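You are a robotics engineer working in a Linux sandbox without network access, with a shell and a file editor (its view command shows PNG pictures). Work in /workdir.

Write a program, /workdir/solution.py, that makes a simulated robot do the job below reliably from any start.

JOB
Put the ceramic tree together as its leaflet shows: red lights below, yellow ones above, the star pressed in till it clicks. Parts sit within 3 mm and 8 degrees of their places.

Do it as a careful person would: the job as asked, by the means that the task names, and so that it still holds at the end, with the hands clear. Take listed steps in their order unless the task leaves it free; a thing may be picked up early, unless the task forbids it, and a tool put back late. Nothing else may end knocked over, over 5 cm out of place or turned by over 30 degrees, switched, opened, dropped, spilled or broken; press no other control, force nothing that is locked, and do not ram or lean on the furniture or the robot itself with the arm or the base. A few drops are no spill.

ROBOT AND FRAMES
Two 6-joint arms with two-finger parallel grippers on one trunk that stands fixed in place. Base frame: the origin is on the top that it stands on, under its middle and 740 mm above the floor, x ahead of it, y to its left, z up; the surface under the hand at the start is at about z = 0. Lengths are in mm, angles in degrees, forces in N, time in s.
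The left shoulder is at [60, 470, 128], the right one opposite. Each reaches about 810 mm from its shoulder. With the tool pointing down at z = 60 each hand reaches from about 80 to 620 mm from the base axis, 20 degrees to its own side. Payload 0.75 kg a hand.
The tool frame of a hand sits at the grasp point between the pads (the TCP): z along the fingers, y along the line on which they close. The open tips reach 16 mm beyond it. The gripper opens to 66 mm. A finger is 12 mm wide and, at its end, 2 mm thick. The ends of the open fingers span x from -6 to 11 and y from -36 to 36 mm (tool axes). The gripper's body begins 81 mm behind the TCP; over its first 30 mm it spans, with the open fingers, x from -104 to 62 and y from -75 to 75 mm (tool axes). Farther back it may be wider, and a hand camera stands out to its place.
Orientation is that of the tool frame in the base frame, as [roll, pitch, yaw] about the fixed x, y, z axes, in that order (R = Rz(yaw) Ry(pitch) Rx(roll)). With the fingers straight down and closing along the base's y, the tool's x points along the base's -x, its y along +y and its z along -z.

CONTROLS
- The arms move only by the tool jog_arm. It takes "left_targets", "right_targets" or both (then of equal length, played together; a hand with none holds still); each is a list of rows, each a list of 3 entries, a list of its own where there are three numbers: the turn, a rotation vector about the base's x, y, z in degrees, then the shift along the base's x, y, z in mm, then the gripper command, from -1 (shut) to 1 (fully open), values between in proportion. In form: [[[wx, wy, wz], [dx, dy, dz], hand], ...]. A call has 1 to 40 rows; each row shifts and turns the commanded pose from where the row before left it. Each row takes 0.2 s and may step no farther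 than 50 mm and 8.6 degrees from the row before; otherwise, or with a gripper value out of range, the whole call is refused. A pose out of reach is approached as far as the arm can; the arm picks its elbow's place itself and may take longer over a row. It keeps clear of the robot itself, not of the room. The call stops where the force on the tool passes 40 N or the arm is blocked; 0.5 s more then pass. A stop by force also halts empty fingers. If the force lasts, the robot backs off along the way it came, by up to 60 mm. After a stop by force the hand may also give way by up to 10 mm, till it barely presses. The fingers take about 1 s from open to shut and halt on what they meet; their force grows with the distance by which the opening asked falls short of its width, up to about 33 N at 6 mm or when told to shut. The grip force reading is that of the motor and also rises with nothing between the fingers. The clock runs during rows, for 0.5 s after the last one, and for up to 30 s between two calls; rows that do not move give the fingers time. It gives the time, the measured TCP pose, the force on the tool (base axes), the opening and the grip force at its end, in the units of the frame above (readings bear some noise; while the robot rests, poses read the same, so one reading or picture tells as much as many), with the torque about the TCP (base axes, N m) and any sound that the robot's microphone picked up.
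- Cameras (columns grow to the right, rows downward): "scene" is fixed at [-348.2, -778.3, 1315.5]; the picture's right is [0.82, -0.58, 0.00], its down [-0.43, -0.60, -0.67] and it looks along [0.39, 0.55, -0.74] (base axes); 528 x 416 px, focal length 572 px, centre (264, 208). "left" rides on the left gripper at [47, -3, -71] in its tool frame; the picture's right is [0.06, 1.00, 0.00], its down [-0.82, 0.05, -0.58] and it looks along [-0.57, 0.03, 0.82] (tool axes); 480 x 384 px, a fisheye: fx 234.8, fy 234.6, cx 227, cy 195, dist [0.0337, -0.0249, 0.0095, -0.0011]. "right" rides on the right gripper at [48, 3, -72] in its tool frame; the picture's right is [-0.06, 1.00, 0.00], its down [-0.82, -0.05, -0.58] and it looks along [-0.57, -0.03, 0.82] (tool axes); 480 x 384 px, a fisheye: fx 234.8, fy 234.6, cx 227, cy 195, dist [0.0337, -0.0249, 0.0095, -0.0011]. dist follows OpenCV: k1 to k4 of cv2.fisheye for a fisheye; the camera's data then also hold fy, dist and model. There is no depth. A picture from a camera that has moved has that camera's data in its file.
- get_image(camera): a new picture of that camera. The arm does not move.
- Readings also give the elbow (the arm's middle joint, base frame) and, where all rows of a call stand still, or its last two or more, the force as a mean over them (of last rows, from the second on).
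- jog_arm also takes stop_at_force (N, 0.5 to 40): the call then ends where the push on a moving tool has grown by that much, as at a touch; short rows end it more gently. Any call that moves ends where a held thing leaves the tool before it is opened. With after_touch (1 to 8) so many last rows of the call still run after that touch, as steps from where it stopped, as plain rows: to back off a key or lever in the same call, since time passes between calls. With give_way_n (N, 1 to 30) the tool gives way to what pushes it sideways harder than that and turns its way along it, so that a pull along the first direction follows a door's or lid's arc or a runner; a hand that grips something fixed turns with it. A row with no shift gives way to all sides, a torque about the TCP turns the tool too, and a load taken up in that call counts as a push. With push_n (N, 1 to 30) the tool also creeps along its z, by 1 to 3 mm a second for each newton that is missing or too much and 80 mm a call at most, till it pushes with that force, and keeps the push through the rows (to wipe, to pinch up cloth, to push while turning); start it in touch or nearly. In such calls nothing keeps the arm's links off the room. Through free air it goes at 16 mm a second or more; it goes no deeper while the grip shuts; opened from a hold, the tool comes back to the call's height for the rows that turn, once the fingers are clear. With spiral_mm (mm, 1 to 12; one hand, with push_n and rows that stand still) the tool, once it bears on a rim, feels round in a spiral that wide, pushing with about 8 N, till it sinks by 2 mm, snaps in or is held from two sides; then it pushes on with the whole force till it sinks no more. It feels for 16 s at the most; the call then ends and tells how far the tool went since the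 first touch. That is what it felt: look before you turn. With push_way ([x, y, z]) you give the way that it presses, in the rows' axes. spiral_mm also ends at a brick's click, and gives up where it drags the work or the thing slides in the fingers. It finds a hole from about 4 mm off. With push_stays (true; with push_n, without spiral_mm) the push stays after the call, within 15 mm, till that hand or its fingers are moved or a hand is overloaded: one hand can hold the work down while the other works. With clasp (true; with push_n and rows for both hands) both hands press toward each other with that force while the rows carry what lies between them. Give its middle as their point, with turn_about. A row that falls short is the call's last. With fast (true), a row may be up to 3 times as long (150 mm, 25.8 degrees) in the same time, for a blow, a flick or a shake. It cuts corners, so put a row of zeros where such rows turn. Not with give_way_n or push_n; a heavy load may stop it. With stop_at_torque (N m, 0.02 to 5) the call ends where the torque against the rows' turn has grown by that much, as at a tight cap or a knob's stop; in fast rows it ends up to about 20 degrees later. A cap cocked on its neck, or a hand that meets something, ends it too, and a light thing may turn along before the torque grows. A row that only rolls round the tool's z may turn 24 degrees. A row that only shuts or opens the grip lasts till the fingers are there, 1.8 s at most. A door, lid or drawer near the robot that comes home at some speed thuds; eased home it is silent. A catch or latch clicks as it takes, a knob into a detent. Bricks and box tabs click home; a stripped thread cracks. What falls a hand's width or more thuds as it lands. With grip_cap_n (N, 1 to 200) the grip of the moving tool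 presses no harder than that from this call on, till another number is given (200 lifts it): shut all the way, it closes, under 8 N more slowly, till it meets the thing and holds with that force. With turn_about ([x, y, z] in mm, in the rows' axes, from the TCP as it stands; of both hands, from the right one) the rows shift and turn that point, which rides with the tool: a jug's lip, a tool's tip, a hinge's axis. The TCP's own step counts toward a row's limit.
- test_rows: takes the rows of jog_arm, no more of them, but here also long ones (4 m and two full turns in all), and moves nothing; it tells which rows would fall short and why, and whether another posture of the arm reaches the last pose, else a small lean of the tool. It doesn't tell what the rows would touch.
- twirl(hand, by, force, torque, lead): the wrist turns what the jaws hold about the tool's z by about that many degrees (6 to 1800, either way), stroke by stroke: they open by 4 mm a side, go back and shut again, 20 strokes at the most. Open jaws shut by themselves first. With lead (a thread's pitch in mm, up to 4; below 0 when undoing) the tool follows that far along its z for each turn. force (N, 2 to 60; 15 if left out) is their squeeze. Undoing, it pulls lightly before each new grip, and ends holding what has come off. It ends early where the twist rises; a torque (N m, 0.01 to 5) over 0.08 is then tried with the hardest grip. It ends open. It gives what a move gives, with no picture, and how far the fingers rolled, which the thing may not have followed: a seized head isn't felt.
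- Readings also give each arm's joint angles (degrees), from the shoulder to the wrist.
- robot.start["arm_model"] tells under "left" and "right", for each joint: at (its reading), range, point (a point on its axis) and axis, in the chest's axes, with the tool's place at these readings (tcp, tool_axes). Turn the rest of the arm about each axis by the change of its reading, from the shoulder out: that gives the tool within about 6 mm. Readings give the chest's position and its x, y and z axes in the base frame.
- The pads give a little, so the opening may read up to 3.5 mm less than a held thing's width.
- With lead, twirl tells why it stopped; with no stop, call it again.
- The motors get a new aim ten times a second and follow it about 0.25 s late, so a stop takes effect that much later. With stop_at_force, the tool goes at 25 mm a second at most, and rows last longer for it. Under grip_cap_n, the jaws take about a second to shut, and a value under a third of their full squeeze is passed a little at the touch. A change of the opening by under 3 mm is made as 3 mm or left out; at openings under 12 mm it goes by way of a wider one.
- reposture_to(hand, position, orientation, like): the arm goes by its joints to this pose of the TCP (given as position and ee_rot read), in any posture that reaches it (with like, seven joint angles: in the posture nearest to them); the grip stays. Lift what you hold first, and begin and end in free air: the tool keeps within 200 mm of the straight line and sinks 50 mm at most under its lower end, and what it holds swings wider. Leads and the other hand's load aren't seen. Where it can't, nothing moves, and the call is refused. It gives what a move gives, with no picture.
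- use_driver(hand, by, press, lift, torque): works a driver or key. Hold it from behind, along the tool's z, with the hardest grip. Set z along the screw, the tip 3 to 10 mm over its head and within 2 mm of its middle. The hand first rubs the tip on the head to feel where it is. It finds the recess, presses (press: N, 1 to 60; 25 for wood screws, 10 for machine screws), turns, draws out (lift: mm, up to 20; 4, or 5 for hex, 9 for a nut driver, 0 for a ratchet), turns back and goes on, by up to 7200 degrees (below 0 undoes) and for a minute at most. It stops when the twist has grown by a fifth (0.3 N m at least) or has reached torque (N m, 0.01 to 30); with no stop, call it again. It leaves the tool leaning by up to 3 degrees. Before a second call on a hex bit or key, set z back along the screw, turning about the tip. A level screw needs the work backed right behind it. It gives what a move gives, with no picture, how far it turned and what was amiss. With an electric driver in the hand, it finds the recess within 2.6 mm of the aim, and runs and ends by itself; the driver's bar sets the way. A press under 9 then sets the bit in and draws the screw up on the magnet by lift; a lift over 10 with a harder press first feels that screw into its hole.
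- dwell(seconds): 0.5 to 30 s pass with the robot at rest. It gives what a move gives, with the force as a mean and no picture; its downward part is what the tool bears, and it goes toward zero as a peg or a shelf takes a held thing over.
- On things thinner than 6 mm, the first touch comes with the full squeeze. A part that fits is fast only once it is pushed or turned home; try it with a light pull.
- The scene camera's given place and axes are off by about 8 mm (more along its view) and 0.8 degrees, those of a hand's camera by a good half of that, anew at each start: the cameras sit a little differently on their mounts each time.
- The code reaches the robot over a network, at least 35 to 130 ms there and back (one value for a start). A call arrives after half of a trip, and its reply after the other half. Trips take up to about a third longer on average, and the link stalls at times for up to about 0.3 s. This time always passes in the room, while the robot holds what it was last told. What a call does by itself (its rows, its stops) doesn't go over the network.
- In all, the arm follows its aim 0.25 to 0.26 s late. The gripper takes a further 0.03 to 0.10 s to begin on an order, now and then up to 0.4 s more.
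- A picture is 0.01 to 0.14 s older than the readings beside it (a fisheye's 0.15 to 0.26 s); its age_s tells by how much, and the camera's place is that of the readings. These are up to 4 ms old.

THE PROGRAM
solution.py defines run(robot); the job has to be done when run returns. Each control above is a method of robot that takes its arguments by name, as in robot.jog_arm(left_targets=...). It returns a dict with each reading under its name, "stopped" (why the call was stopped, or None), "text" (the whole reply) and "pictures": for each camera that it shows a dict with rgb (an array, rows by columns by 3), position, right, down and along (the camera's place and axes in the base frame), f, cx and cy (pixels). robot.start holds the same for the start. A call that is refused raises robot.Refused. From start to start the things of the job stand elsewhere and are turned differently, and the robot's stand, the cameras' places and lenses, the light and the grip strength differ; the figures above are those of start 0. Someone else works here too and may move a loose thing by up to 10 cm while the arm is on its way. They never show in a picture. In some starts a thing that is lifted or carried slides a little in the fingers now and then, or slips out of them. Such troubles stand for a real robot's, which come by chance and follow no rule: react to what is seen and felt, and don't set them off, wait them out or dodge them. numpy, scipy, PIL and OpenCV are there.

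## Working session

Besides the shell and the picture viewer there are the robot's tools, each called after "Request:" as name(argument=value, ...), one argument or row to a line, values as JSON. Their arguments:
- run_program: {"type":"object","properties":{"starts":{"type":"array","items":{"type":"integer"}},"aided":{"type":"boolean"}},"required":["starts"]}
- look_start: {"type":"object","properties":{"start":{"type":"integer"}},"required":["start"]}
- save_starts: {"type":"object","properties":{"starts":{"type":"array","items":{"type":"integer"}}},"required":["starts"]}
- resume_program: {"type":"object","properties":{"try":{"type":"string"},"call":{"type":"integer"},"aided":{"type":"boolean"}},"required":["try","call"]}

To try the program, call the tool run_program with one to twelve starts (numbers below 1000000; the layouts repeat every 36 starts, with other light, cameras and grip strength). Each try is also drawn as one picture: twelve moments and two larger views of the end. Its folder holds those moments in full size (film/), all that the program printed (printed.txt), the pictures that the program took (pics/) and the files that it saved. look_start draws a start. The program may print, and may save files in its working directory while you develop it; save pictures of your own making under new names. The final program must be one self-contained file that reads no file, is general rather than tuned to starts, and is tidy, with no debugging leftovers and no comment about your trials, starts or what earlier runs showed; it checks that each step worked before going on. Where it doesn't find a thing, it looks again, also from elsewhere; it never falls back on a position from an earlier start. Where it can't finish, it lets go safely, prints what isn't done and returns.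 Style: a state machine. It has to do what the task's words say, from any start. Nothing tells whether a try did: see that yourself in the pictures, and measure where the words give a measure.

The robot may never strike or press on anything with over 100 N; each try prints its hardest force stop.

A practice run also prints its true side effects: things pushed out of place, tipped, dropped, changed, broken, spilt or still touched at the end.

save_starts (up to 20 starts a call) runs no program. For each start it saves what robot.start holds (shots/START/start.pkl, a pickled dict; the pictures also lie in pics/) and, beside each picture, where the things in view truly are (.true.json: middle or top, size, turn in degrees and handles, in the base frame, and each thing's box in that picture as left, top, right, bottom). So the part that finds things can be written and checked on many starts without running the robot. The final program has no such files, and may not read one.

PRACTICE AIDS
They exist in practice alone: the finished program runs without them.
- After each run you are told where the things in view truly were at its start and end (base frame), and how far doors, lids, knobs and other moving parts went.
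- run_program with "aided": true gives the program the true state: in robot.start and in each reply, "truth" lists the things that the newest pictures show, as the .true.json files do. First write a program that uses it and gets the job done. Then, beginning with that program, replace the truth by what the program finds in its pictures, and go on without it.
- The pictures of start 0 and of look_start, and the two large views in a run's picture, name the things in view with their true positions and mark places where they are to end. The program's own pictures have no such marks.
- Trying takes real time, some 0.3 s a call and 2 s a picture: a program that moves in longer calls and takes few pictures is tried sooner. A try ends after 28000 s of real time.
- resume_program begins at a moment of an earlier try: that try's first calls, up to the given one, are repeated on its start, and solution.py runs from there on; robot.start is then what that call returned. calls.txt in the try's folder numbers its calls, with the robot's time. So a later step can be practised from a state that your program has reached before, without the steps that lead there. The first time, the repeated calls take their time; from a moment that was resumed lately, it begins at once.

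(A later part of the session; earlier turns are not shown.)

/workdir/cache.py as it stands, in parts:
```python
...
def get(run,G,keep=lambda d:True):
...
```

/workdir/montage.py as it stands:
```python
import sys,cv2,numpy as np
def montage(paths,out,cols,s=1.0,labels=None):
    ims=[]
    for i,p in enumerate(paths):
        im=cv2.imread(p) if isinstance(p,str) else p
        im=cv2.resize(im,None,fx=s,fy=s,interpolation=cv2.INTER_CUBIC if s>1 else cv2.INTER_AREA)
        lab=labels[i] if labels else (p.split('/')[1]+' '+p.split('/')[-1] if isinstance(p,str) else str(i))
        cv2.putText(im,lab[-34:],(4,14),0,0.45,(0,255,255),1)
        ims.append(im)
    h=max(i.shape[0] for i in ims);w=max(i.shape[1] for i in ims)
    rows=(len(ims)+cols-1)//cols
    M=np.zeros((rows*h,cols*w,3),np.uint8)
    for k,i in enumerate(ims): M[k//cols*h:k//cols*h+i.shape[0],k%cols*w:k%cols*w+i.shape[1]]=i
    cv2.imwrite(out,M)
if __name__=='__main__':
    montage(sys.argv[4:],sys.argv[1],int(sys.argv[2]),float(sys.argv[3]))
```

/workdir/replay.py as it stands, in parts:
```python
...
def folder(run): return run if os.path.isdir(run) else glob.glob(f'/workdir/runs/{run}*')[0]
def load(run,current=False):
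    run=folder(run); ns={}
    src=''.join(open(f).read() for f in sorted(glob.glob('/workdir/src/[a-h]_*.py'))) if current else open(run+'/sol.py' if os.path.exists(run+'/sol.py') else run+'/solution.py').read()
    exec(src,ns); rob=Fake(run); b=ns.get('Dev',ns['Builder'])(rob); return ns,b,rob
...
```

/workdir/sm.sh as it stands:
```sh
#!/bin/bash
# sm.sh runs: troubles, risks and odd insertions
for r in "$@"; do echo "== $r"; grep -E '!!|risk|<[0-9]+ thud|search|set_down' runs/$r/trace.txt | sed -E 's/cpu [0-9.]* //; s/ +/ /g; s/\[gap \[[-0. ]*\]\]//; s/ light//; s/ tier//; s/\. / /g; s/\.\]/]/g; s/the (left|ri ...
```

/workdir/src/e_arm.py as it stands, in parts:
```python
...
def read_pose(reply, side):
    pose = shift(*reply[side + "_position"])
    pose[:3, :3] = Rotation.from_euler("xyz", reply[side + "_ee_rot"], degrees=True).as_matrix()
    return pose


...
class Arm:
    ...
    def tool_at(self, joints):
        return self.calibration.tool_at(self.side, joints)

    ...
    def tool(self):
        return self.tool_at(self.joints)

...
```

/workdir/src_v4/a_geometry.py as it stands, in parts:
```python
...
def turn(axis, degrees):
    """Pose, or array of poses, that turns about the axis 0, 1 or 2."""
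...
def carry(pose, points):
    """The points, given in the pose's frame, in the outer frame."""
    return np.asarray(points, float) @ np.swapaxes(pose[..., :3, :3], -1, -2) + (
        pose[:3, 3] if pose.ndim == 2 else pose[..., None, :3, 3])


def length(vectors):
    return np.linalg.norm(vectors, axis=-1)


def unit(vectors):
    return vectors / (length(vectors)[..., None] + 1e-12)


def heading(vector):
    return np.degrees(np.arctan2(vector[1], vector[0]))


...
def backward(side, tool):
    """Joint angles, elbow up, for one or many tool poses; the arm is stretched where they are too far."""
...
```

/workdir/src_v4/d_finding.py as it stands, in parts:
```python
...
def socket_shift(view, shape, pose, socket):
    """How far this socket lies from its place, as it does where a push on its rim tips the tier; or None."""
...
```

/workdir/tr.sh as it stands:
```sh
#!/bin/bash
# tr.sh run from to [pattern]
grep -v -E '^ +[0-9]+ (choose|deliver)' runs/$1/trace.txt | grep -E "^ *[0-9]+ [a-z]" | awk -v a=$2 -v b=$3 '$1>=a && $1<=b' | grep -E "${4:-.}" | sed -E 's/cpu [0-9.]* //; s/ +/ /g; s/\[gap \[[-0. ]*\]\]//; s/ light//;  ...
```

```bash
cd /workdir && ./sm.sh 025_start20 025_start21 025_start13 025_start3; ./tr.sh 025_start20 440 640; cat tl.py b1.py b5.py
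```

```text
== 025_start20
 61 set_down large left cost 6.3 at [151 -37 74] 
 500 insert star left cost 0.6 at [282 381 238] [in 3.1 moved [ 1.3 -0.5 -0.3]] [in 3.0 moved [ 1.3 -0.8 -0.2]] !! the stem missed the socket
 523 insert star left cost 0.6 at [295 395 277] [in 3.8 moved [ 0.3 -0.4 0.4]] [in 4.1 moved [ 0.9 -0.4 0.9]] [slope 0.6 range 3.7 seen 7.7] <521 thud>
 531 check star left cost 0.6 at [266 439 286] [share 0.03] !! it has not stayed in its socket
 555 insert star left cost 3.1 at [287 381 256] !! cannot make out the small under it
 565 insert star left cost 3.1 at [293 390 255] !! cannot make out the small under it
 575 insert star left cost 3.1 at [287 383 256] !! cannot make out the small under it
 585 insert star left cost 3.1 at [293 390 256] !! cannot make out the small under it
 596 insert star left cost 3.1 at [287 381 256] !! cannot make out the small under it
 611 set_down star left cost 3.1 at [354 626 58] 
 652 insert star left cost 5.7 at [289 396 279] [in 3.9 moved [ 0.2 -0.6 0 ]] [in 4.6 moved [ 0.3 -1 -0.1]] [slope 0.5 range 4.3 seen 7.3] <650 thud>
 659 check star left cost 5.7 at [212 403 280] [share 0.03] !! it has not stayed in its socket
 668 grasp star left cost 17.9 at [292 216 67] !! the star is not where it was
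 694 search star right cost 26.2 at [ 374 -274 139] 
 711 search star left cost 25.0 at [422 211 162] 
 723 search star left cost 8.9 at [467 410 178] 
 728 grasp star left cost 9.4 at [289 216 65] !! the star is not where it was
 743 search star left cost 7.5 at [496 424 210] 
 759 grasp star left cost 12.4 at [288 216 63] !! the star is not where it was
0.3:2.0/2.6 0.3:2.0/4.8 0.5:2.1/2.2 1.4:2.1/1.8 1.3:2.0/1.6 1.4:1.8/2.3 0.6:2.0/5.2 0.1:2.6/-7.0 0.6:3.7/7.7 0.5:4.3/7.3 
== 025_start21
 316 insert yellow left cost 4.9 at [173 194 183] [risk 41] [in 3.4 moved [ 0.1 -0 -0.2]] [in 8.7 moved [ 0.1 -0 -0.1]] [slope 1.3 range 2.3 seen 1.7]
 319 inspect yellow left cost 4.1 at [ 192 -185 88] [risk 29]
0.6:2.0/2.9 0.3:2.0/5.1 0.5:2.1/2.7 0.3:2.2/4.8 0.8:2.3/2.4 1.3:2.3/1.7 1.9:2.1/2.4 1.1:2.1/2.2 0.6:3.4/3.3 
== 025_start13
 1 survey large right cost 0.0 at [283 -5 235] !! the right arm is still stretched
 60 set_down large left cost 6.2 at [565 511 115] 
 195 insert red left cost 2.8 at [219 262 86] [in 5.0 moved [-2.8 -0.2 -5.9]] !! the stem missed the socket
 385 set_down yellow left cost 8.5 at [147 -31 75] 
 450 set_down yellow right cost 9.3 at [144 -64 71] 
0.5:2.0/2.8 0.5:2.1/3.2 0.1:2.2/9.6 0.1:2.3/-5.0 1.5:2.2/1.2 1.5:1.8/1.3 0.8:1.6/2.0 1.5:1.7/1.2 0.2:2.7/2.3 
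== 025_start3
 55 set_down large left cost 6.5 at [174 -28 72] 
 82 set_down large left cost 6.3 at [401 311 74] 
 239 grasp red right cost 6.2 at [ 458 -230 70] !! it has swung in the fingers
 264 insert red right cost 6.2 at [161 134 128] [in 5.4 moved [ 0.2 -0.2 0.3]] [in 7.8 moved [ 0.3 -0.2 0.4]] [slope 0.2 range 2.0 seen 1.3] <262 thud>
 271 check red right cost 6.2 at [254 128 189] [share 0.00] !! it has not stayed in its socket
 277 inspect red left cost 9.2 at [ 77 117 62] [risk 68]
 306 set_down red left cost 9.2 at [385 450 63] 
 433 insert yellow right cost 4.4 at [194 94 168] !! it has swung in the fingers
 455 insert yellow right cost 4.4 at [198 91 180] [in 4.3 moved [0.2 0.4 0.2]] [in 8.4 moved [0.3 0.3 0.2]] [slope 0.2 range 2.0 seen 7.6] <453 thud>
 463 check yellow right cost 4.4 at [282 23 164] [share 0.00] !! it has not stayed in its socket
0.5:2.0/2.3 0.7:2.0/1.4 0.3:1.9/2.4 0.2:2.0/1.3 0.6:1.9/1.9 1.3:1.9/2.2 0.2:2.0/7.6 1.3:2.0/1.9 2.0:2.1/1.9 0.9:2.0/1.9 0.4:3.2/4.7 
 442 grasp small left cost 0.0 at [436. 533. 107.] 
 462 stack small left cost 0.0 at [304. 385. 241.] 
 463 check small left cost 0.0 at [304. 385. 241.] [gap [ 0.2 -0.5 -1.8 -0.2 0.2 0.2]]
 465 inspect star left cost 0.6 at [281. 19. 85.] 
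 478 grasp star left cost 0.6 at [335. -11. 62.] 
 500 insert star left cost 0.6 at [282. 381. 238.] [in 3.1 moved [ 1.3 -0.5 -0.3]] [in 3.0 moved [ 1.3 -0.8 -0.2]] !! the stem missed the socket
 501 recover star left cost 0.6 at [282. 380. 269.] 
 523 insert star left cost 0.6 at [295. 395. 277.] [in 3.8 moved [ 0.3 -0.4 0.4]] [in 4.1 moved [ 0.9 -0.4 0.9]] [slope 0.6 range 3.7 seen 7.7] <521 thud>
 531 check star left cost 0.6 at [266. 439. 286.] [share 0.03] !! it has not stayed in its socket
 533 recover star left cost 0.6 at [268. 438. 297.] 
 535 inspect star left cost 3.1 at [376. 232. 85.] 
 547 grasp star left cost 3.1 at [361. 165. 58.] 
 555 insert star left cost 3.1 at [287. 381. 256.] !! cannot make out the small under it
 556 recover star left cost 3.1 at [286. 382. 288.] 
 565 insert star left cost 3.1 at [293. 390. 255.] !! cannot make out the small under it
 566 recover star left cost 3.1 at [293. 389. 286.] 
 575 insert star left cost 3.1 at [287. 383. 256.] !! cannot make out the small under it
 576 recover star left cost 3.1 at [287. 384. 285.] 
 585 insert star left cost 3.1 at [293. 390. 256.] !! cannot make out the small under it
 586 recover star left cost 3.1 at [292. 390. 286.] 
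 596 insert star left cost 3.1 at [287. 381. 256.] !! cannot make out the small under it
 597 recover star left cost 3.1 at [284. 380. 288.] 
 611 set_down star left cost 3.1 at [354. 626. 58.] 
 613 inspect star left cost 5.7 at [262. 644. 84.] 
 626 grasp star left cost 5.7 at [347. 629. 63.] 
"""truth log: tl.py run from to name-part"""
from replay import *
st,log=pickle.load(open(folder(sys.argv[1])+'/rec.pkl','rb')); a,c=map(int,sys.argv[2:4]); known={}
for i,(n,k,r) in enumerate(log):
    if n!='get_image' or i+1>c: continue
    new=[]
    for t in r['truth']:
        if not any(w in t['name'] for w in sys.argv[4].split(',')): continue
        p=np.r_[t['centre'],t['tilt']/2]; K=known.setdefault(t['name'],[])
        if not any(np.abs(p-q).max()<1.5 for q in K): K.append(p); new.append(f"{t['name'][:5]} {[int(x) for x in t['centre']]} t{t['tilt']}")
    if new and i+1>=a: print(i+1,'; '.join(new))
"""b1.py run r call...: pictures with overlays"""
from cache import *
G={'NOTES':[]}; exec(''.join(open(f).read() for f in sorted(glob.glob('src/[a-h]_*.py'))),G)
run=sys.argv[1]; calls=list(map(int,sys.argv[3:])); r=int(sys.argv[2]); ims=[]; L=[]
for v in get(run,G,lambda d:d['call'] in calls):
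    im=show(G,v,(3 if r<80 else 2) if r else 1,r,(227,190)); ims.append(im); L.append(str(v.call))
    if v.load: print(v.call,v.by,G['twist'](v.before).round(1),G['twist'](v.in_hand).round(1))
montage(ims,'tmp/a.png',3,1,L)
"""b5.py run from to: the calls"""
import pickle,sys,numpy as np
st,log=pickle.load(open(f'runs/{sys.argv[1]}/rec.pkl','rb'))
for i in range(int(sys.argv[2])-1,int(sys.argv[3])):
    n,k,r=log[i]
    if isinstance(r,str): print(i+1,r); continue
    if n=='get_image': print(i+1,'look'); continue
    s='left' if 'left_targets' in k or k.get('hand')=='left' else 'right'; rows=k.get(s+'_targets',[[[0]*3,[0]*3,0]])
    print(i+1,s[0],len(rows),np.sum([x[1] for x in rows],0).round(1),r[s+'_position'],r[s+'_ee_rot'],r[s+'_wrist_force'],r[s+'_opening'],(r.get('stopped') or '')[:60],r.get('heard') or '')
```

```bash
cd /workdir && export OMP_NUM_THREADS=1 OPENBLAS_NUM_THREADS=1; cat cache.py | head -40; python3 b5.py 025_start20 464 524 | cut -c1-150; python3 tl.py 025_start20 460 700 star,small
```

```text
"""views of a run: get(run, globals(), keep); python3 cache.py run makes views.pkl by replay"""
from replay import *
import io,contextlib
from types import SimpleNamespace as NS
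NAMES={'base':'tree base','large tier':'large tree tier','medium tier':'medium tree tier','small tier':'small tree tier','red light':'red peg light','yellow light':'yellow peg light','star':'star'}
def make(run,last):
    ns,b,rob=load(run); rob.stop=last; out=[]; old=b.look
    def look(*a,**k):
        load=b.arm.load; before=load and load.in_hand; v=old(*a,**k)
        out.append(dict(call=rob.i,by=sys._getframe(1).f_code.co_name,side=v.arm.side,joints=v.joints,opening=v.opening,load=load and load.shape.name,before=before,in_hand=load and load.in_hand,
            step=b.steps.index(b.step),parts=[(p.shape.name,p.pose.copy(),p.mounted) for p in b.room.parts if p.in_hand is None])); return v
    b.look=look
    with contextlib.redirect_stdout(io.StringIO()): play(b)
    pickle.dump(dict(views=out,errors=b.calibration.errors,arms={s:(a.mount,a.white_balance) for s,a in b.arms.items()},room=(b.room.bare,b.room.timber)),open(folder(run)+'/views.pkl','wb'))
def get(run,G,keep=lambda d:True):
    D=pickle.load(open(folder(run)+'/views.pkl','rb')); start,log=pickle.load(open(folder(run)+'/rec.pkl','rb')); cal=G['Calibration'](); cal.errors=D['errors']; arms={}
    SH={G[k].name:G[k] for k in 'BASE LARGE MEDIUM SMALL RED YELLOW STAR'.split()}; steps=G['leaflet_steps']()
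    for s,(m,w) in D['arms'].items(): a=arms[s]=G['Arm'](NS(start=start),s,cal); a.mount,a.white_balance=m,w
    for d in D['views']:
        if not keep(d): continue
        a=arms[d['side']]; a.joints,a.opening=d['joints'],d['opening']; a.load=d['load'] and NS(shape=SH[d['load']],in_hand=d['in_hand']); r=log[d['call']-1][2]
        v=G['View'](a,cv2.imdecode(r['pictures'][d['side']]['rgb'],1)); v.run=run; v.truth=r.get('truth'); v.room=D.get('room')
        for k in 'call by before in_hand'.split(): setattr(v,k,d[k])
        v.load=d['load'] and SH[d['load']]; v.step=steps[d['step']]; v.parts=[(SH[n],p,m) for n,p,m in d['parts']]; yield v
def true_of(v,shape,c):
    ts=[t for t in v.truth or [] if t['name']==NAMES[shape.name]]
    return min(ts,key=lambda t:np.linalg.norm(np.array(t['centre'])-c)) if ts else None
if __name__=='__main__': make(sys.argv[1],int(sys.argv[2]))
464 l 31 [ -26.3 -366.8 -158. ] [278.1, 15.6, 85.6] [-179.9, 1.0, 120.9] [0.6, -1.0, 2.7] 65.5  
465 look
466 l 31 [ 53.2 -25.5 -18.5] [331.6, -8.1, 65.8] [-178.6, 30.2, 38.2] [-0.2, -0.1, 2.6] 65.5  
467 look
468 l 3 [0 0 0] [331.8, -8.2, 64.9] [-178.8, 30.2, 38.1] [1.3, -1.8, 1.3] 54.6  
469 l 2 [ -1.6  -2.4 -12.9] [331.1, -11.8, 54.1] [-180.0, 29.4, 37.6] [-0.1, -1.2, 2.7] 54.6  
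470 l 2 [ 1.5  1.7 -5.6] [331.1, -10.6, 48.3] [-180.0, 29.4, 37.3] [0.7, -1.5, 2.1] 54.6  
471 l 2 [  0.    0.1 -15.9] [330.9, -8.1, 31.3] [-179.5, 29.3, 37.9] [1.0, -2.2, 2.0] 54.6  
472 l 2 [ 0.  -4.2  0. ] [331.9, -9.1, 28.2] [-179.3, 29.4, 38.2] [-5.9, 6.8, -0.2] 54.6  
473 l 2 [ 0.2 -1.2 -4.1] [332.0, -10.3, 24.2] [-179.2, 29.5, 38.3] [-3.2, 3.3, 0.9] 54.6  
474 l 2 [ 2.2  1.3 -3.9] [332.9, -11.5, 23.3] [-179.8, 29.5, 37.9] [0.5, 0.6, 0.9] 54.6  
475 l 2 [-4.   0.7 -2.2] [331.8, -10.6, 18.7] [-179.7, 29.5, 38.1] [4.0, -3.1, 3.3] 54.3  
476 l 3 [0 0 0] [332.6, -11.1, 18.4] [-179.8, 29.6, 38.3] [-1.2, 2.7, 2.6] 42.4  
477 l 5 [ 3.3 -2.8 60.7] [332.2, -13.3, 62.4] [-179.9, 29.7, 38.5] [0.0, 1.0, -3.7] 42.4  
478 look
479 l 32 [-51.6 393.6 196.5] [281.4, 376.8, 281.0] [172.7, -63.4, 18.7] [-0.4, -1.5, 1.4] 42.4  
480 look
481 l 4 [  1.2  -1.2 -30.2] [282.4, 376.4, 251.8] [172.1, -63.9, 19.6] [-1.0, -1.5, 2.5] 42.4  
482 l 2 [-0.2  0.3 -2.1] [282.2, 376.8, 249.3] [172.4, -63.9, 19.2] [-1.0, -1.2, 1.8] 42.4  
483 look
484 l 2 [-2.5  2.6  1.5] [281.2, 376.8, 249.4] [170.0, -63.7, 21.8] [1.7, -1.7, 0.6] 42.4  
485 l 2 [-0.2 -0.2 -2.5] [281.3, 377.3, 248.5] [169.9, -63.7, 21.9] [0.5, -2.9, 1.4] 42.4  
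486 l 2 [ 0.1 -0.7 -4. ] [279.6, 377.8, 243.4] [169.5, -63.5, 22.5] [0.0, -2.8, 0.8] 42.4  
487 l 2 [ 0.9  1.  -0.8] [279.7, 377.9, 242.7] [169.2, -63.4, 22.7] [-1.1, -2.6, 2.1] 42.4  
488 l 2 [ 0.7 -0.8 -2.5] [280.4, 377.7, 241.1] [168.6, -63.4, 23.2] [-1.7, 0.0, 3.2] 42.4  
489 l 2 [ 0.  -0.1 -7.2] [280.0, 379.0, 236.0] [168.2, -63.7, 23.7] [-0.7, 0.1, 4.3] 42.4  
490 l 2 [-0.1 -0.1 -1.9] [280.3, 378.8, 236.0] [168.0, -64.0, 23.8] [-2.6, 1.7, 6.1] 42.4  
491 l 2 [-0.3  0.1 -1.8] [281.0, 378.5, 235.8] [167.9, -64.4, 23.8] [-3.1, 1.7, 8.6] 42.4  
492 l 2 [ 0.   0.  -1.6] [281.2, 378.8, 235.6] [167.7, -64.5, 24.0] [-1.9, 0.4, 9.5] 42.4  
493 l 2 [-0.1  0.  -1.5] [281.7, 378.4, 235.6] [167.4, -64.8, 24.2] [-2.5, 2.1, 11.9] 42.4  
494 l 2 [0.  0.  6.3] [281.8, 378.4, 235.6] [168.6, -64.9, 22.9] [0.1, 0.6, 4.5] 42.4  
495 look
496 l 2 [ 0.4 -1.  -2.1] [282.3, 378.4, 235.7] [168.3, -64.7, 23.2] [-4.3, 2.2, 7.7] 42.4  
497 l 2 [-0.7  0.2 -3.1] [282.4, 378.3, 235.7] [168.0, -64.7, 23.6] [-2.5, 2.6, 9.6] 42.4  
498 l 2 [0.  0.  5.3] [282.4, 378.2, 235.8] [168.7, -64.6, 22.8] [0.5, 2.9, 3.6] 42.4  
499 look
500 l 21 [ 0.   0.  11.4] [279.6, 378.0, 239.7] [170.6, -63.7, 21.2] [-0.9, -0.6, -2.0] 42.4  
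501 l 4 [-0.4  1.3 30.7] [280.1, 377.4, 271.1] [170.4, -63.8, 21.3] [0.1, 0.1, -2.8] 42.4  
502 l 40 [-24.5  29.5  24.5] [255.3, 406.9, 296.8] [156.1, -11.8, 98.5] [-1.1, 1.8, -4.4] 42.4  
503 l 40 [ 22.  -27.4  59.9] [278.1, 380.3, 356.9] [-165.7, -52.9, -104.1] [-1.4, -0.8, -2.6] 42.4  
504 l 25 [ 14.2  15.9 -81.4] [291.3, 395.0, 279.2] [171.5, -66.8, -68.3] [0.4, 0.5, 0.8] 42.4  
505 look
506 l 4 [ -0.1   0.3 -26.5] [290.2, 395.0, 253.2] [172.5, -66.7, -68.9] [0.1, 1.1, 2.8] 42.4  
507 l 2 [ 1.1  0.  -4.7] [291.8, 395.5, 249.1] [172.3, -66.7, -68.6] [1.2, 1.0, 2.0] 42.4  
508 look
509 l 2 [1.6 3.9 2.8] [292.5, 398.6, 247.5] [171.7, -66.2, -68.0] [-2.8, -2.7, -1.2] 42.4  
510 l 2 [-2.5 -2.8 -2.7] [292.6, 398.7, 247.2] [172.4, -66.2, -68.7] [0.7, 0.9, 1.2] 42.4  
511 l 2 [-0.3 -0.3 -4. ] [292.0, 398.3, 244.2] [173.4, -66.2, -69.8] [0.4, 0.4, 1.6] 42.4  
512 l 2 [ 0.1 -0.2 -2.6] [292.6, 398.1, 241.5] [173.3, -66.2, -69.6] [0.6, 1.3, 2.5] 42.4  
513 l 2 [-1.3  0.4 -0.5] [291.5, 398.0, 240.1] [173.0, -66.2, -69.3] [3.2, 0.4, 1.4] 42.4  
514 l 2 [ 0.7 -0.4 -7.9] [291.9, 398.2, 234.0] [173.4, -66.3, -69.8] [0.8, 0.9, 4.9] 42.4  
515 look
516 l 2 [ 0.1 -0.1 -3.6] [292.0, 397.7, 233.7] [173.5, -66.9, -69.7] [-1.5, 2.1, 9.7] 42.4  
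517 l 2 [-0.1  0.  -1.4] [292.3, 397.4, 233.4] [173.4, -67.0, -69.4] [-1.4, 1.4, 12.0] 42.4  
518 l 2 [ 0.   0.  -1.6] [292.7, 396.1, 233.2] [173.5, -67.3, -69.7] [-2.3, 2.4, 14.7] 42.4  
519 l 2 [0.  0.  5.2] [292.6, 396.0, 233.3] [172.9, -67.3, -69.0] [1.0, 0.4, 6.2] 42.4  
520 look
521 l 3 [0 0 0] [292.6, 396.1, 233.4] [172.9, -67.3, -69.0] [-1.1, -0.5, -0.1] 54.3  thud
522 l 5 [ 0.9 -1.8 52.8] [294.5, 395.5, 277.1] [172.7, -67.3, -68.5] [0.3, -0.9, -3.1] 54.3  
523 l 3 [0 0 0] [294.4, 395.3, 278.2] [173.1, -67.3, -68.9] [0.3, 0.1, -2.1] 66.0  
524 look
463 small [297, 383, 162] t0
478 star [320, -20, 50] t94
480 star [297, 382, 265] t1
483 star [298, 383, 233] t1
495 star [297, 384, 220] t2
505 star [295, 381, 266] t0
508 star [296, 381, 236] t1
520 star [296, 382, 220] t4
524 star [348, 182, 6] t94
547 star [349, 184, 50] t94
549 star [296, 378, 264] t1
551 star [310, 290, 204] t75
555 star [297, 383, 235] t1
561 star [382, 450, 179] t64
565 star [295, 379, 235] t1
569 star [298, 380, 264] t1
571 star [307, 287, 205] t75
581 star [382, 449, 182] t64
589 star [296, 380, 263] t1
591 star [309, 287, 206] t76
600 star [335, 635, 51] t95
613 star [335, 634, 6] t94
653 star [293, 231, 11] t82
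```

```bash
cd /workdir && export OMP_NUM_THREADS=1 OPENBLAS_NUM_THREADS=1; grep -n "def show" -A22 replay.py dev.py | head -50; python3 b1.py 025_start20 70 483 495 508 515 520 555; grep -h -E 'insert +star' runs/0{19,2}*/trace.txt | sed -E 's/cpu [0-9.]* //; s/ +/ /g; s/insert star//; s/cost [0-9.]* at \[[^]]*\]//' | cut -c1-170
```

```text
replay.py:42:def show(ns,v,s=3,r=70,c=None,marks=True):
replay.py-43-    im=canvas(v,s)
replay.py-44-    if v.load and marks: outline(ns,v,im,v.load,v.arm.tool_at(v.joints)@v.in_hand,s,(255,255,0))
replay.py-45-    if marks:
replay.py-46-        for sh,p,m in v.parts:
replay.py-47-            if np.linalg.norm(p[:3,3]-v.camera[:3,3])<330 and (sh is v.step.carrier or not hasattr(sh,'rims') or sh is v.step.shape): outline(ns,v,im,sh,p,s)
replay.py-48-    if r:
replay.py-49-        c=np.clip((227,205) if c is None else c,r,[480-r,384-r]).astype(int); im=im[(c[1]-r)*s:(c[1]+r)*s,(c[0]-r)*s:(c[0]+r)*s]
replay.py-50-    return np.ascontiguousarray(im)
483 hover_over_socket [-32.8  -1.5  30.5 -87.2  87.3 -52.4] [-32.8  -1.5  30.5 -87.2  87.3 -52.4]
495 insert [-32.8  -1.5  30.5 -87.2  87.3 -52.4] [-33.9  -1.6  28.9 -85.2  84.9 -54.2]
508 hover_over_socket [-33.9  -1.6  28.9 -85.2  84.9 -54.2] [-33.9  -1.6  28.9 -85.2  84.9 -54.2]
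515 insert [-33.9  -1.6  28.9 -85.2  84.9 -54.2] [-33.9  -1.6  28.9 -85.2  84.9 -54.2]
520 insert [-33.9  -1.6  28.9 -85.2  84.9 -54.2] [-35.   -1.7  25.8 -81.9  81.5 -56.7]
555 hover_over_socket [ 41.    0.4  31.2 -88.2 -88.5  55.3] [ 41.    0.4  31.2 -88.2 -88.5  55.3]
 523  right  [hole [ 0. -0.2] 0.94] [above 4.6 sunk 0.5] [above 1.7 sunk 0.5]
 459  right  [hole [ 0.4 -0.8] 1.32] [above 14.2 sunk 0.1]
 474  right  [hole [ 0.3 -0.7] 1.31] [above 11.3 sunk 0.1]
 491  right  [hole [ 0.3 -0.7] 1.34] [above 6.2 sunk -0.0] [above 6.3 sunk -0.2]
 509  right  [hole [ 0.4 -0.7] 1.34] [above 11.4 sunk -0.0]
 523  right  [hole [ 0.3 -0.7] 1.26] [above 11.8 sunk -0.3]
 546  right  [hole [ 0.4 -0.8] 1.31] [above 3.2 sunk 0.6] [above 2.6 sunk 0.2]
 490  right  
 505  right  
 508  right  
 548  left  [hole [-0. 0.] 0.81] [above 4.6 sunk 0.5] [above 2.6 sunk -0.1]
 496  right  [hole [ 0.3 -0.7] 1.14] [above 6.6 sunk -0.8] [above 3.7 sunk -0.8]
 484  left  [in 4.2 moved [ 0.1 -0.3 -0.1]] [in 6.8 moved [ 0.3 -0.4 -0.5]] [slope 0.6 range 3.6 seen 4.1]
 526  left  [risk 73] [in 4.4 moved [ 0.1 -0.4 -0. ]] [in 7.3 moved [ 0.1 -0.3 -0.1]] [slope 0.9 range 3.1 seen 3.1] <524 thud>
 572  left  [in 4.4 moved [ 0.5 -0.2 -0.5]] [in 8.8 moved [ 0.4 -0.2 -0.4]] [slope 0.8 range 3.1 seen 3.6]
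 599  left  [in 3.6 moved [ 0. -0.3 -0.1]] [in 9.5 moved [-0.5 -0.2 0.1]] [slope 1.3 range 3.1 seen 3.0]
 504  left  [in 3.8 moved [-0.5 -0.1 0.6]] [in 7.0 moved [-0.5 -0.3 0.6]] [slope 0.5 range 3.3 seen 4.4]
 566  left  [in 4.5 moved [-0.2 0. 0.3]] [in 7.4 moved [-0.3 -0.4 -0.1]] [slope 0.6 range 3.5 seen 4.1]
 673  right  [in 3.8 moved [ 0.4 -0.4 0.2]] [in 7.7 moved [ 0.1 -0.4 0.4]] [slope 0.6 range 2.6 seen 3.0]
 522  right  [in 4.5 moved [0.5 0.4 0.5]] [in 8.1 moved [ 0.1 0.3 -0.2]] [slope 0.8 range 3.1 seen 4.6]
 515  left  [in 5.6 moved [ 0.6 -0. -0.1]] [in 7.2 moved [ 0.4 -0.1 -0.4]] [slope 0.6 range 3.3 seen 4.5]
 501  left  [in 4.2 moved [-0.2 -0.3 -0.6]] [in 8.4 moved [-0.1 -0.6 -0.2]] [slope 0.5 range 3.2 seen 4.8]
 537  left  [in 4.3 moved [-0. 0.2 -0.1]] [in 8.7 moved [-0.4 0.1 -0.1]] [slope 1.3 range 3.1 seen 3.8]
 631  right  !! it has swung in the fingers
 652  right  [in 4.2 moved [-0.1 0.3 -0.2]] [in 7.8 moved [-0.4 -0.3 -0.4]] [slope 0.6 range 2.7 seen 3.5]
 597  left  [in 4.1 moved [-0.2 -0.2 -0. ]] [in 8.0 moved [ 0.2 -0.1 0.1]] [slope 0.3 range 2.7 seen 4.6]
 489  left  [in 4.0 moved [ 0.7 -0.2 0.2]] [in 8.1 moved [0.7 0. 0. ]] [slope 0.5 range 3.3 seen 4.0]
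 485  left  [in 3.7 moved [ 0.6 -0.8 0.2]] [in 7.7 moved [-0.1 -0.9 -0.5]] [slope 0.6 range 3.9 seen 4.3]
 479  right  <479 thud> !! the right arm stopped: stopped in row 33 (right hand): the held thing 
 522  left  [in 2.0 moved [-0.4 -0.7 -0.1]] !! the stem missed the socket
 549  left  [in 3.2 moved [-0.6 -0.9 -0.1]] [in 3.3 moved [-0.5 -1. 0.2]] !! the stem missed the socket
 567  left  [in 3.5 moved [-0.3 -0.2 -0.8]] [in 7.0 moved [ 0. -0.5 -0.4]] [slope 0.8 range 3.1 seen 1.2]
 564  left  [in 4.7 moved [ 0.6 -0.4 0.1]] [in 6.9 moved [ 0.2 -1.5 0.2]] [slope 0.2 range 2.7 seen 2.3]
 500  left  [in 3.1 moved [ 1.3 -0.5 -0.3]] [in 3.0 moved [ 1.3 -0.8 -0.2]] !! the stem missed the socket
 523  left  [in 3.8 moved [ 0.3 -0.4 0.4]] [in 4.1 moved [ 0.9 -0.4 0.9]] [slope 0.6 range 3.7 seen 7.7] <521 thud>
 555  left  !! cannot make out the small tier under it
 565  left  !! cannot make out the small tier under it
 575  left  !! cannot make out the small tier under it
 585  left  !! cannot make out the small tier under it
 596  left  !! cannot make out the small tier under it
 652  left  [in 3.9 moved [ 0.2 -0.6 0. ]] [in 4.6 moved [ 0.3 -1. -0.1]] [slope 0.5 range 4.3 seen 7.3] <650 thud>
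 474  right  [in 6.1 moved [ 0. -0.4 -0.2]] [in 8.9 moved [ 0. -0.5 0.1]] [slope 0.6 range 3.4 seen 3.3]
 675  right  [in 4.1 moved [ 0.2 0.1 -0.1]] [in 8.5 moved [ 0. 0.4 -0. ]] [slope 0.4 range 3.2 seen 4.7]
```

View /workdir/tmp/a.png

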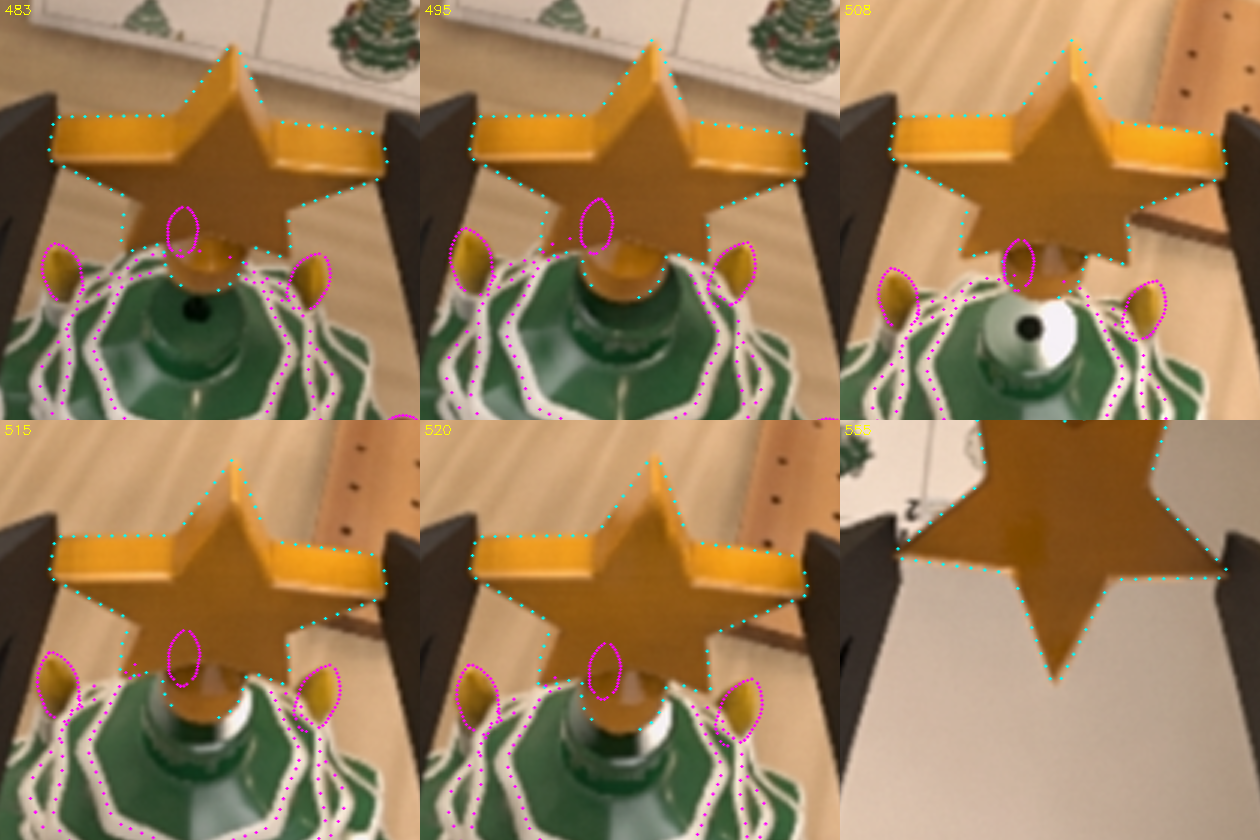

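```bash
cd /workdir && export OMP_NUM_THREADS=1 OPENBLAS_NUM_THREADS=1; cat > d1.py <<'E'
"""insertion data set -> tmp/ins.pkl"""
from cache import *
G={'NOTES':[]}; exec(''.join(open(f).read() for f in sorted(glob.glob('src/[a-h]_*.py'))),G); globals().update({k:G[k] for k in 'carry unit length inverse backward read_pose socket_shift heading turn twist lean'.split()})
import os,re
out=pickle.load(open('tmp/ins.pkl','rb')) if os.path.exists('tmp/ins.pkl') else []
for run in sys.argv[1:]:
    out=[o for o in out if o['run']!=run]
    start,log=pickle.load(open(folder(run)+'/rec.pkl','rb')); V=list(get(run,G,lambda d:d['by'] in('hover_over_socket','insert')))
    tr={int(l[:4]):l for l in open(folder(run)+'/trace.txt') if l[5:11]=='insert'}
    for i,v in enumerate(V):
        if v.by!='insert' or V[i-1].by=='insert': continue
        h=V[i-1]; last=V[i+1] if i+1<len(V) and V[i+1].by=='insert' else v
        st=v.step; cp=[p for s,p,m in v.parts if s is st.carrier][0]; sock=carry(cp,st.socket); arm=v.arm
        eye=(arm.tool_at(v.joints)@arm.mount)[:3,3]; sight=unit(sock-eye); A=turn(2,heading(sight))[:3,:3]
        path=[]
        for c in range(h.call+1,last.call+1):
            n,k,r=log[c-1]; tool=arm.tool_at(backward(arm.side,read_pose(r,arm.side))); path.append(np.r_[((tool@h.in_hand)[:3,3]-sock)@A,r[arm.side+'_wrist_force'][2],n=='get_image'])
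        mv=socket_shift(last,st.carrier,cp,st.socket); line=tr[min(c for c in tr if c>=last.call)]
        held=arm.tool_at(last.joints)@last.in_hand
        out.append(dict(run=run,call=v.call,hover=h.call,last=last.call,shape=st.shape.name,side=arm.side,slope=length(sight[:2])/-sight[2],path=np.array(path),moved=None if mv is None else mv@A,
            tip=(held[:3,3]-sock)@A,axis=held[:3,2]@A,ok='!!' not in line and 'thud' not in line,line=line,radial=np.r_[unit((sock-cp[:3,3])[:2]),0]@A,in_hand=h.in_hand))
pickle.dump(out,open('tmp/ins.pkl','wb')); print(len(out))
E
time python3 d1.py $(ls runs | grep -E '^02[135]_' | grep -v 021_start13); cat > d2.py <<'E'
import pickle,numpy as np,sys
np.set_printoptions(precision=1,suppress=True,linewidth=200)
D=pickle.load(open('tmp/ins.pkl','rb'))
for d in D:
    if d['shape']!='star': continue
    P=d['path']; i=np.argmax(P[:,2]<-3.5)
    print(d['run'],d['call'],d['side'][0],'ok ' if d['ok'] else 'BAD',f"{d['slope']:.1f}",'before',P[max(i-2,0),:3],P[max(i-1,0),:3],'at',P[i,:3],'end',d['tip'],'mv',d['moved'])
E
python3 d2.py
```

```text
Traceback (most recent call last):
  File "/workdir/d1.py", line 17, in <module>
    n,k,r=log[c-1]; tool=arm.tool_at(backward(arm.side,read_pose(r,arm.side))); path.append(np.r_[((tool@h.in_hand)[:3,3]-sock)@A,r[arm.side+'_wrist_force'][2],n=='get_image'])
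                                                       ~~~~~~~~~^^^^^^^^^^^^
  File "<string>", line 811, in read_pose
KeyError: 'left_position'

real	0m1.321s
user	0m0.930s
sys	0m0.346s
Traceback (most recent call last):
  File "/workdir/d2.py", line 3, in <module>
    D=pickle.load(open('tmp/ins.pkl','rb'))
                  ~~~~^^^^^^^^^^^^^^^^^^^^
FileNotFoundError: [Errno 2] No such file or directory: 'tmp/ins.pkl'
```

```bash
cd /workdir && export OMP_NUM_THREADS=1 OPENBLAS_NUM_THREADS=1; sed -i "s/            n,k,r=log\[c-1\]; tool=/            n,k,r=log[c-1]\n            if n=='get_image': continue\n            tool=/" d1.py; time python3 d1.py $(ls runs | grep -E '^02[135]_' | grep -v 021_start13);python3 d2.py
```

```text
149
021_start10 668 r ok  0.5 before [-1.7 -0.1  6.3] [-1.8  0.3 -1.5] at [-1.9  0.5 -5.4] end [-1.9  0.5 -5.4] mv [-0.4 -0.1  0.4]
021_start16 517 r ok  0.7 before [-1.5 -0.9  0. ] [-1.8 -0.8 -2.1] at [-2.6  0.  -5.7] end [-2.6  0.  -5.7] mv [ 0.3 -0.1 -0.2]
021_start25 510 l ok  0.6 before [-1.7  0.2 -0.3] [-1.6  0.2 -2.7] at [-1.8  0.  -4.3] end [-1.8  0.  -4.3] mv [ 0.4 -0.1 -0.4]
021_start29 496 l ok  0.5 before [-2.   0.1  5.8] [-1.6 -0.5 -1.4] at [-1.6  0.4 -5.6] end [-1.6  0.4 -5.6] mv [ 0.7 -0.  -0.2]
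021_start34 532 l ok  1.2 before [-2.6  0.2  5.6] [-2.9 -0.3 -2.4] at [-3.1 -0.3 -6.8] end [-3.1 -0.3 -6.8] mv [-0.1 -0.4 -0.1]
023_start10 647 r ok  0.5 before [-1.1  0.1  4.4] [-1.5  0.5 -1.9] at [-1.9  1.  -5.5] end [-1.9  1.  -5.5] mv [-0.2  0.5 -0.4]
023_start13 591 l ok  0.3 before [-1.6 -0.  -1.6] [-1.4  0.8 -3.3] at [-1.4  0.5 -5.5] end [-1.4  0.5 -5.5] mv [0.1 0.2 0.1]
023_start14 484 l ok  0.5 before [-1.4  0.3  4.6] [-1.  -0.  -1.1] at [-1.2  0.2 -5.1] end [-1.2  0.2 -5.1] mv [0.7 0.2 0. ]
023_start17 480 l ok  0.5 before [-1.7  0.1  5.5] [-1.2 -0.1 -0.2] at [-1.2  0.4 -4.2] end [-1.2  0.4 -4.2] mv [ 0.9  0.1 -0.5]
023_start27 521 l BAD 0.8 before [-2.4  0.2 12.7] [-2.4  0.2 12.7] at [-2.4  0.2 12.7] end [-1.7  2.   0.4] mv [ 0.7  0.3 -0.1]
023_start27 543 l BAD 0.8 before [-2.6 -0.2 14.3] [-2.6 -0.2 14.3] at [-2.6 -0.2 14.3] end [-2.   1.3  0.3] mv [0.9 0.6 0.2]
023_start27 562 l ok  0.8 before [-0.6  0.2  3.5] [-0.7 -0.1 -2.5] at [-0.5 -0.1 -6. ] end [-0.5 -0.1 -6. ] mv [ 0.2  0.4 -0.4]
025_start13 554 l ok  0.2 before [-0.6 -0.3 -1.4] [-0.3 -0.2 -3.2] at [-0.  -0.1 -3.7] end [ 1.  -0.7 -4.3] mv [1.5 0.2 0.2]
025_start20 495 l BAD 0.5 before [-1.1 -0.6 13.9] [-1.1 -0.6 13.9] at [-1.1 -0.6 13.9] end [-0.9  0.4  0.4] mv [ 1.3 -0.9 -0.2]
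025_start20 515 l BAD 0.5 before [-3.3  0.5 14.3] [-3.3  0.5 14.3] at [-3.3  0.5 14.3] end [-3.2  0.6  0.6] mv [0.5 0.8 0.9]
025_start20 644 l BAD 0.5 before [-2.  -0.3 14.5] [-2.  -0.3 14.5] at [-2.  -0.3 14.5] end [-2.3  0.1  0.7] mv [ 1.  -0.  -0.1]
025_start21 469 r ok  0.6 before [-1.8  0.3  0.1] [-2.   0.3 -3.2] at [-2.   0.5 -6. ] end [-2.   0.5 -6. ] mv [-0.3  0.4  0.1]
025_start3 669 r ok  0.4 before [-1.3  0.  -0.2] [-0.9  0.2 -1.1] at [-1.1  0.2 -3.7] end [-1.3  0.3 -5.4] mv [ 0.4 -0.  -0. ]
real	0m14.272s
user	0m13.021s
sys	0m0.913s
```

```bash
cd /workdir && export OMP_NUM_THREADS=1 OPENBLAS_NUM_THREADS=1; cat > d3.py <<'E'
import pickle,numpy as np,sys
np.set_printoptions(precision=1,suppress=True,linewidth=200)
D=pickle.load(open('tmp/ins.pkl','rb'))
for d in D:
    if d['shape']=='star' and not d['ok']: print(d['run'],d['call'],' '.join(str(p[:4]) for p in d['path'][2:9]))
for sh in ('red light','yellow light','star'):
    E=[d for d in D if d['shape']==sh and d['ok']]; s=np.array([d['slope'] for d in E]); th=np.arctan(s)
    e=np.array([d['moved']-d['tip'] for d in E]); e0=-np.array([d['tip'] for d in E]); side=np.array([1 if d['side']=='left' else -1 for d in E])
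    A=np.c_[np.sin(th),np.cos(th)]; x=np.linalg.lstsq(A,e[:,0],rcond=None)[0]
    print(sh,len(E),'range,perp',x.round(2),'res sd',(e[:,0]-A@x).std().round(2),'across mean L,R',e[side>0,1].mean().round(2),e[side<0,1].mean().round(2),'sd',e[:,1].std().round(2))
    for lo,hi in((0,.25),(.25,.45),(.45,.7),(.7,1.1),(1.1,1.6),(1.6,4)):
        m=(s>=lo)&(s<hi)
        if m.any(): print('  ',lo,hi,m.sum(),'along',e[m,0].mean().round(2),'sd',e[m,0].std().round(2),'(no moved',e0[m,0].mean().round(2),e0[m,0].std().round(2),') across sd',e[m,1].std().round(2),'r*sin',(np.sin(th[m]).mean()*(3.2 if sh=='star' else 2)).round(2))
E
python3 d3.py
```

```text
023_start27 521 [-2.1 -0.3  8.5  0. ] [-2.  -0.3  6.2  1.1] [-1.9 -0.7  4.4  0.7] [-1.9 -0.5  4.1  1.5] [-2.3  0.3  4.6 -0.6] [-2.4  1.9  0.4  4. ] [-2.1  1.9  0.4  7.2]
023_start27 543 [-2.8  0.1  9.2  1.7] [-2.7 -0.9  7.1  2.6] [-2.8 -0.4  6.5  2.7] [-2.7 -0.5  6.3  2.6] [-2.5 -0.5  5.3  2.3] [-2.9 -0.2  4.5 -0.3] [-2.8  0.7  0.4  3.7]
025_start20 495 [-2.7  0.4  8.   0.8] [-2.6  0.3  7.2  2.1] [-1.9 -0.1  5.7  3.2] [-1.9  1.2  0.7  4.3] [-1.4  1.   0.8  6.1] [-0.4  0.7  0.7  8.6] [-0.1  1.   0.5  9.5]
025_start20 515 [-3.1  0.4 11.   1.6] [-2.8  1.   8.3  2.5] [-2.9 -0.2  6.9  1.4] [-2.9  0.3  0.9  4.9] [-2.   0.5  0.8  9.7] [-1.6  0.8  0.5 12. ] [-0.   1.   0.4 14.7]
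025_start20 644 [-2.5  0.4 12.6  2.4] [-2.7 -0.8  9.5  2. ] [-3.4  0.2  7.5  1.9] [-3.4 -0.2  7.2  0.6] [-2.2  0.3  6.1 -0.8] [-3.4  0.   6.8 -2.5] [-3.4  0.2  7.  -1.4]
red light 59 range,perp [1.5 0.4] res sd 0.51 across mean L,R -0.02 0.06 sd 0.28
   0 0.25 15 along 0.69 sd 0.52 (no moved 0.57 0.35 ) across sd 0.24 r*sin 0.41
   0.25 0.45 17 along 0.84 sd 0.53 (no moved 0.71 0.41 ) across sd 0.27 r*sin 0.65
   0.45 0.7 20 along 1.11 sd 0.48 (no moved 1.02 0.32 ) across sd 0.29 r*sin 0.93
   0.7 1.1 2 along 0.51 sd 0.21 (no moved 0.85 0.23 ) across sd 0.07 r*sin 1.16
   1.1 1.6 5 along 1.59 sd 0.27 (no moved 1.65 0.22 ) across sd 0.33 r*sin 1.56
yellow light 57 range,perp [1.4 0.7] res sd 0.56 across mean L,R 0.04 0.06 sd 0.31
   0 0.25 9 along 0.66 sd 0.83 (no moved 0.58 0.66 ) across sd 0.37 r*sin 0.28
   0.25 0.45 2 along 0.71 sd 0.24 (no moved 0.82 0.42 ) across sd 0.32 r*sin 0.58
   0.45 0.7 9 along 1.65 sd 0.62 (no moved 1.37 0.71 ) across sd 0.15 r*sin 1.0
   0.7 1.1 7 along 1.56 sd 0.44 (no moved 1.58 0.52 ) across sd 0.22 r*sin 1.32
   1.1 1.6 27 along 1.35 sd 0.39 (no moved 1.51 0.55 ) across sd 0.29 r*sin 1.56
   1.6 4 3 along 1.72 sd 0.33 (no moved 1.81 0.34 ) across sd 0.24 r*sin 1.75
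star 13 range,perp [3.3 0.3] res sd 0.53 across mean L,R 0.03 -0.33 sd 0.4
   0 0.25 1 along 0.53 sd 0.0 (no moved -0.99 0.0 ) across sd 0.0 r*sin 0.6
   0.25 0.45 2 along 1.61 sd 0.1 (no moved 1.39 0.06 ) across sd 0.01 r*sin 1.08
   0.45 0.7 7 along 1.92 sd 0.28 (no moved 1.67 0.32 ) across sd 0.22 r*sin 1.5
   0.7 1.1 2 along 1.82 sd 1.05 (no moved 1.56 1.04 ) across sd 0.32 r*sin 1.93
   1.1 1.6 1 along 2.95 sd 0.0 (no moved 3.09 0.0 ) across sd 0.0 r*sin 2.43
```

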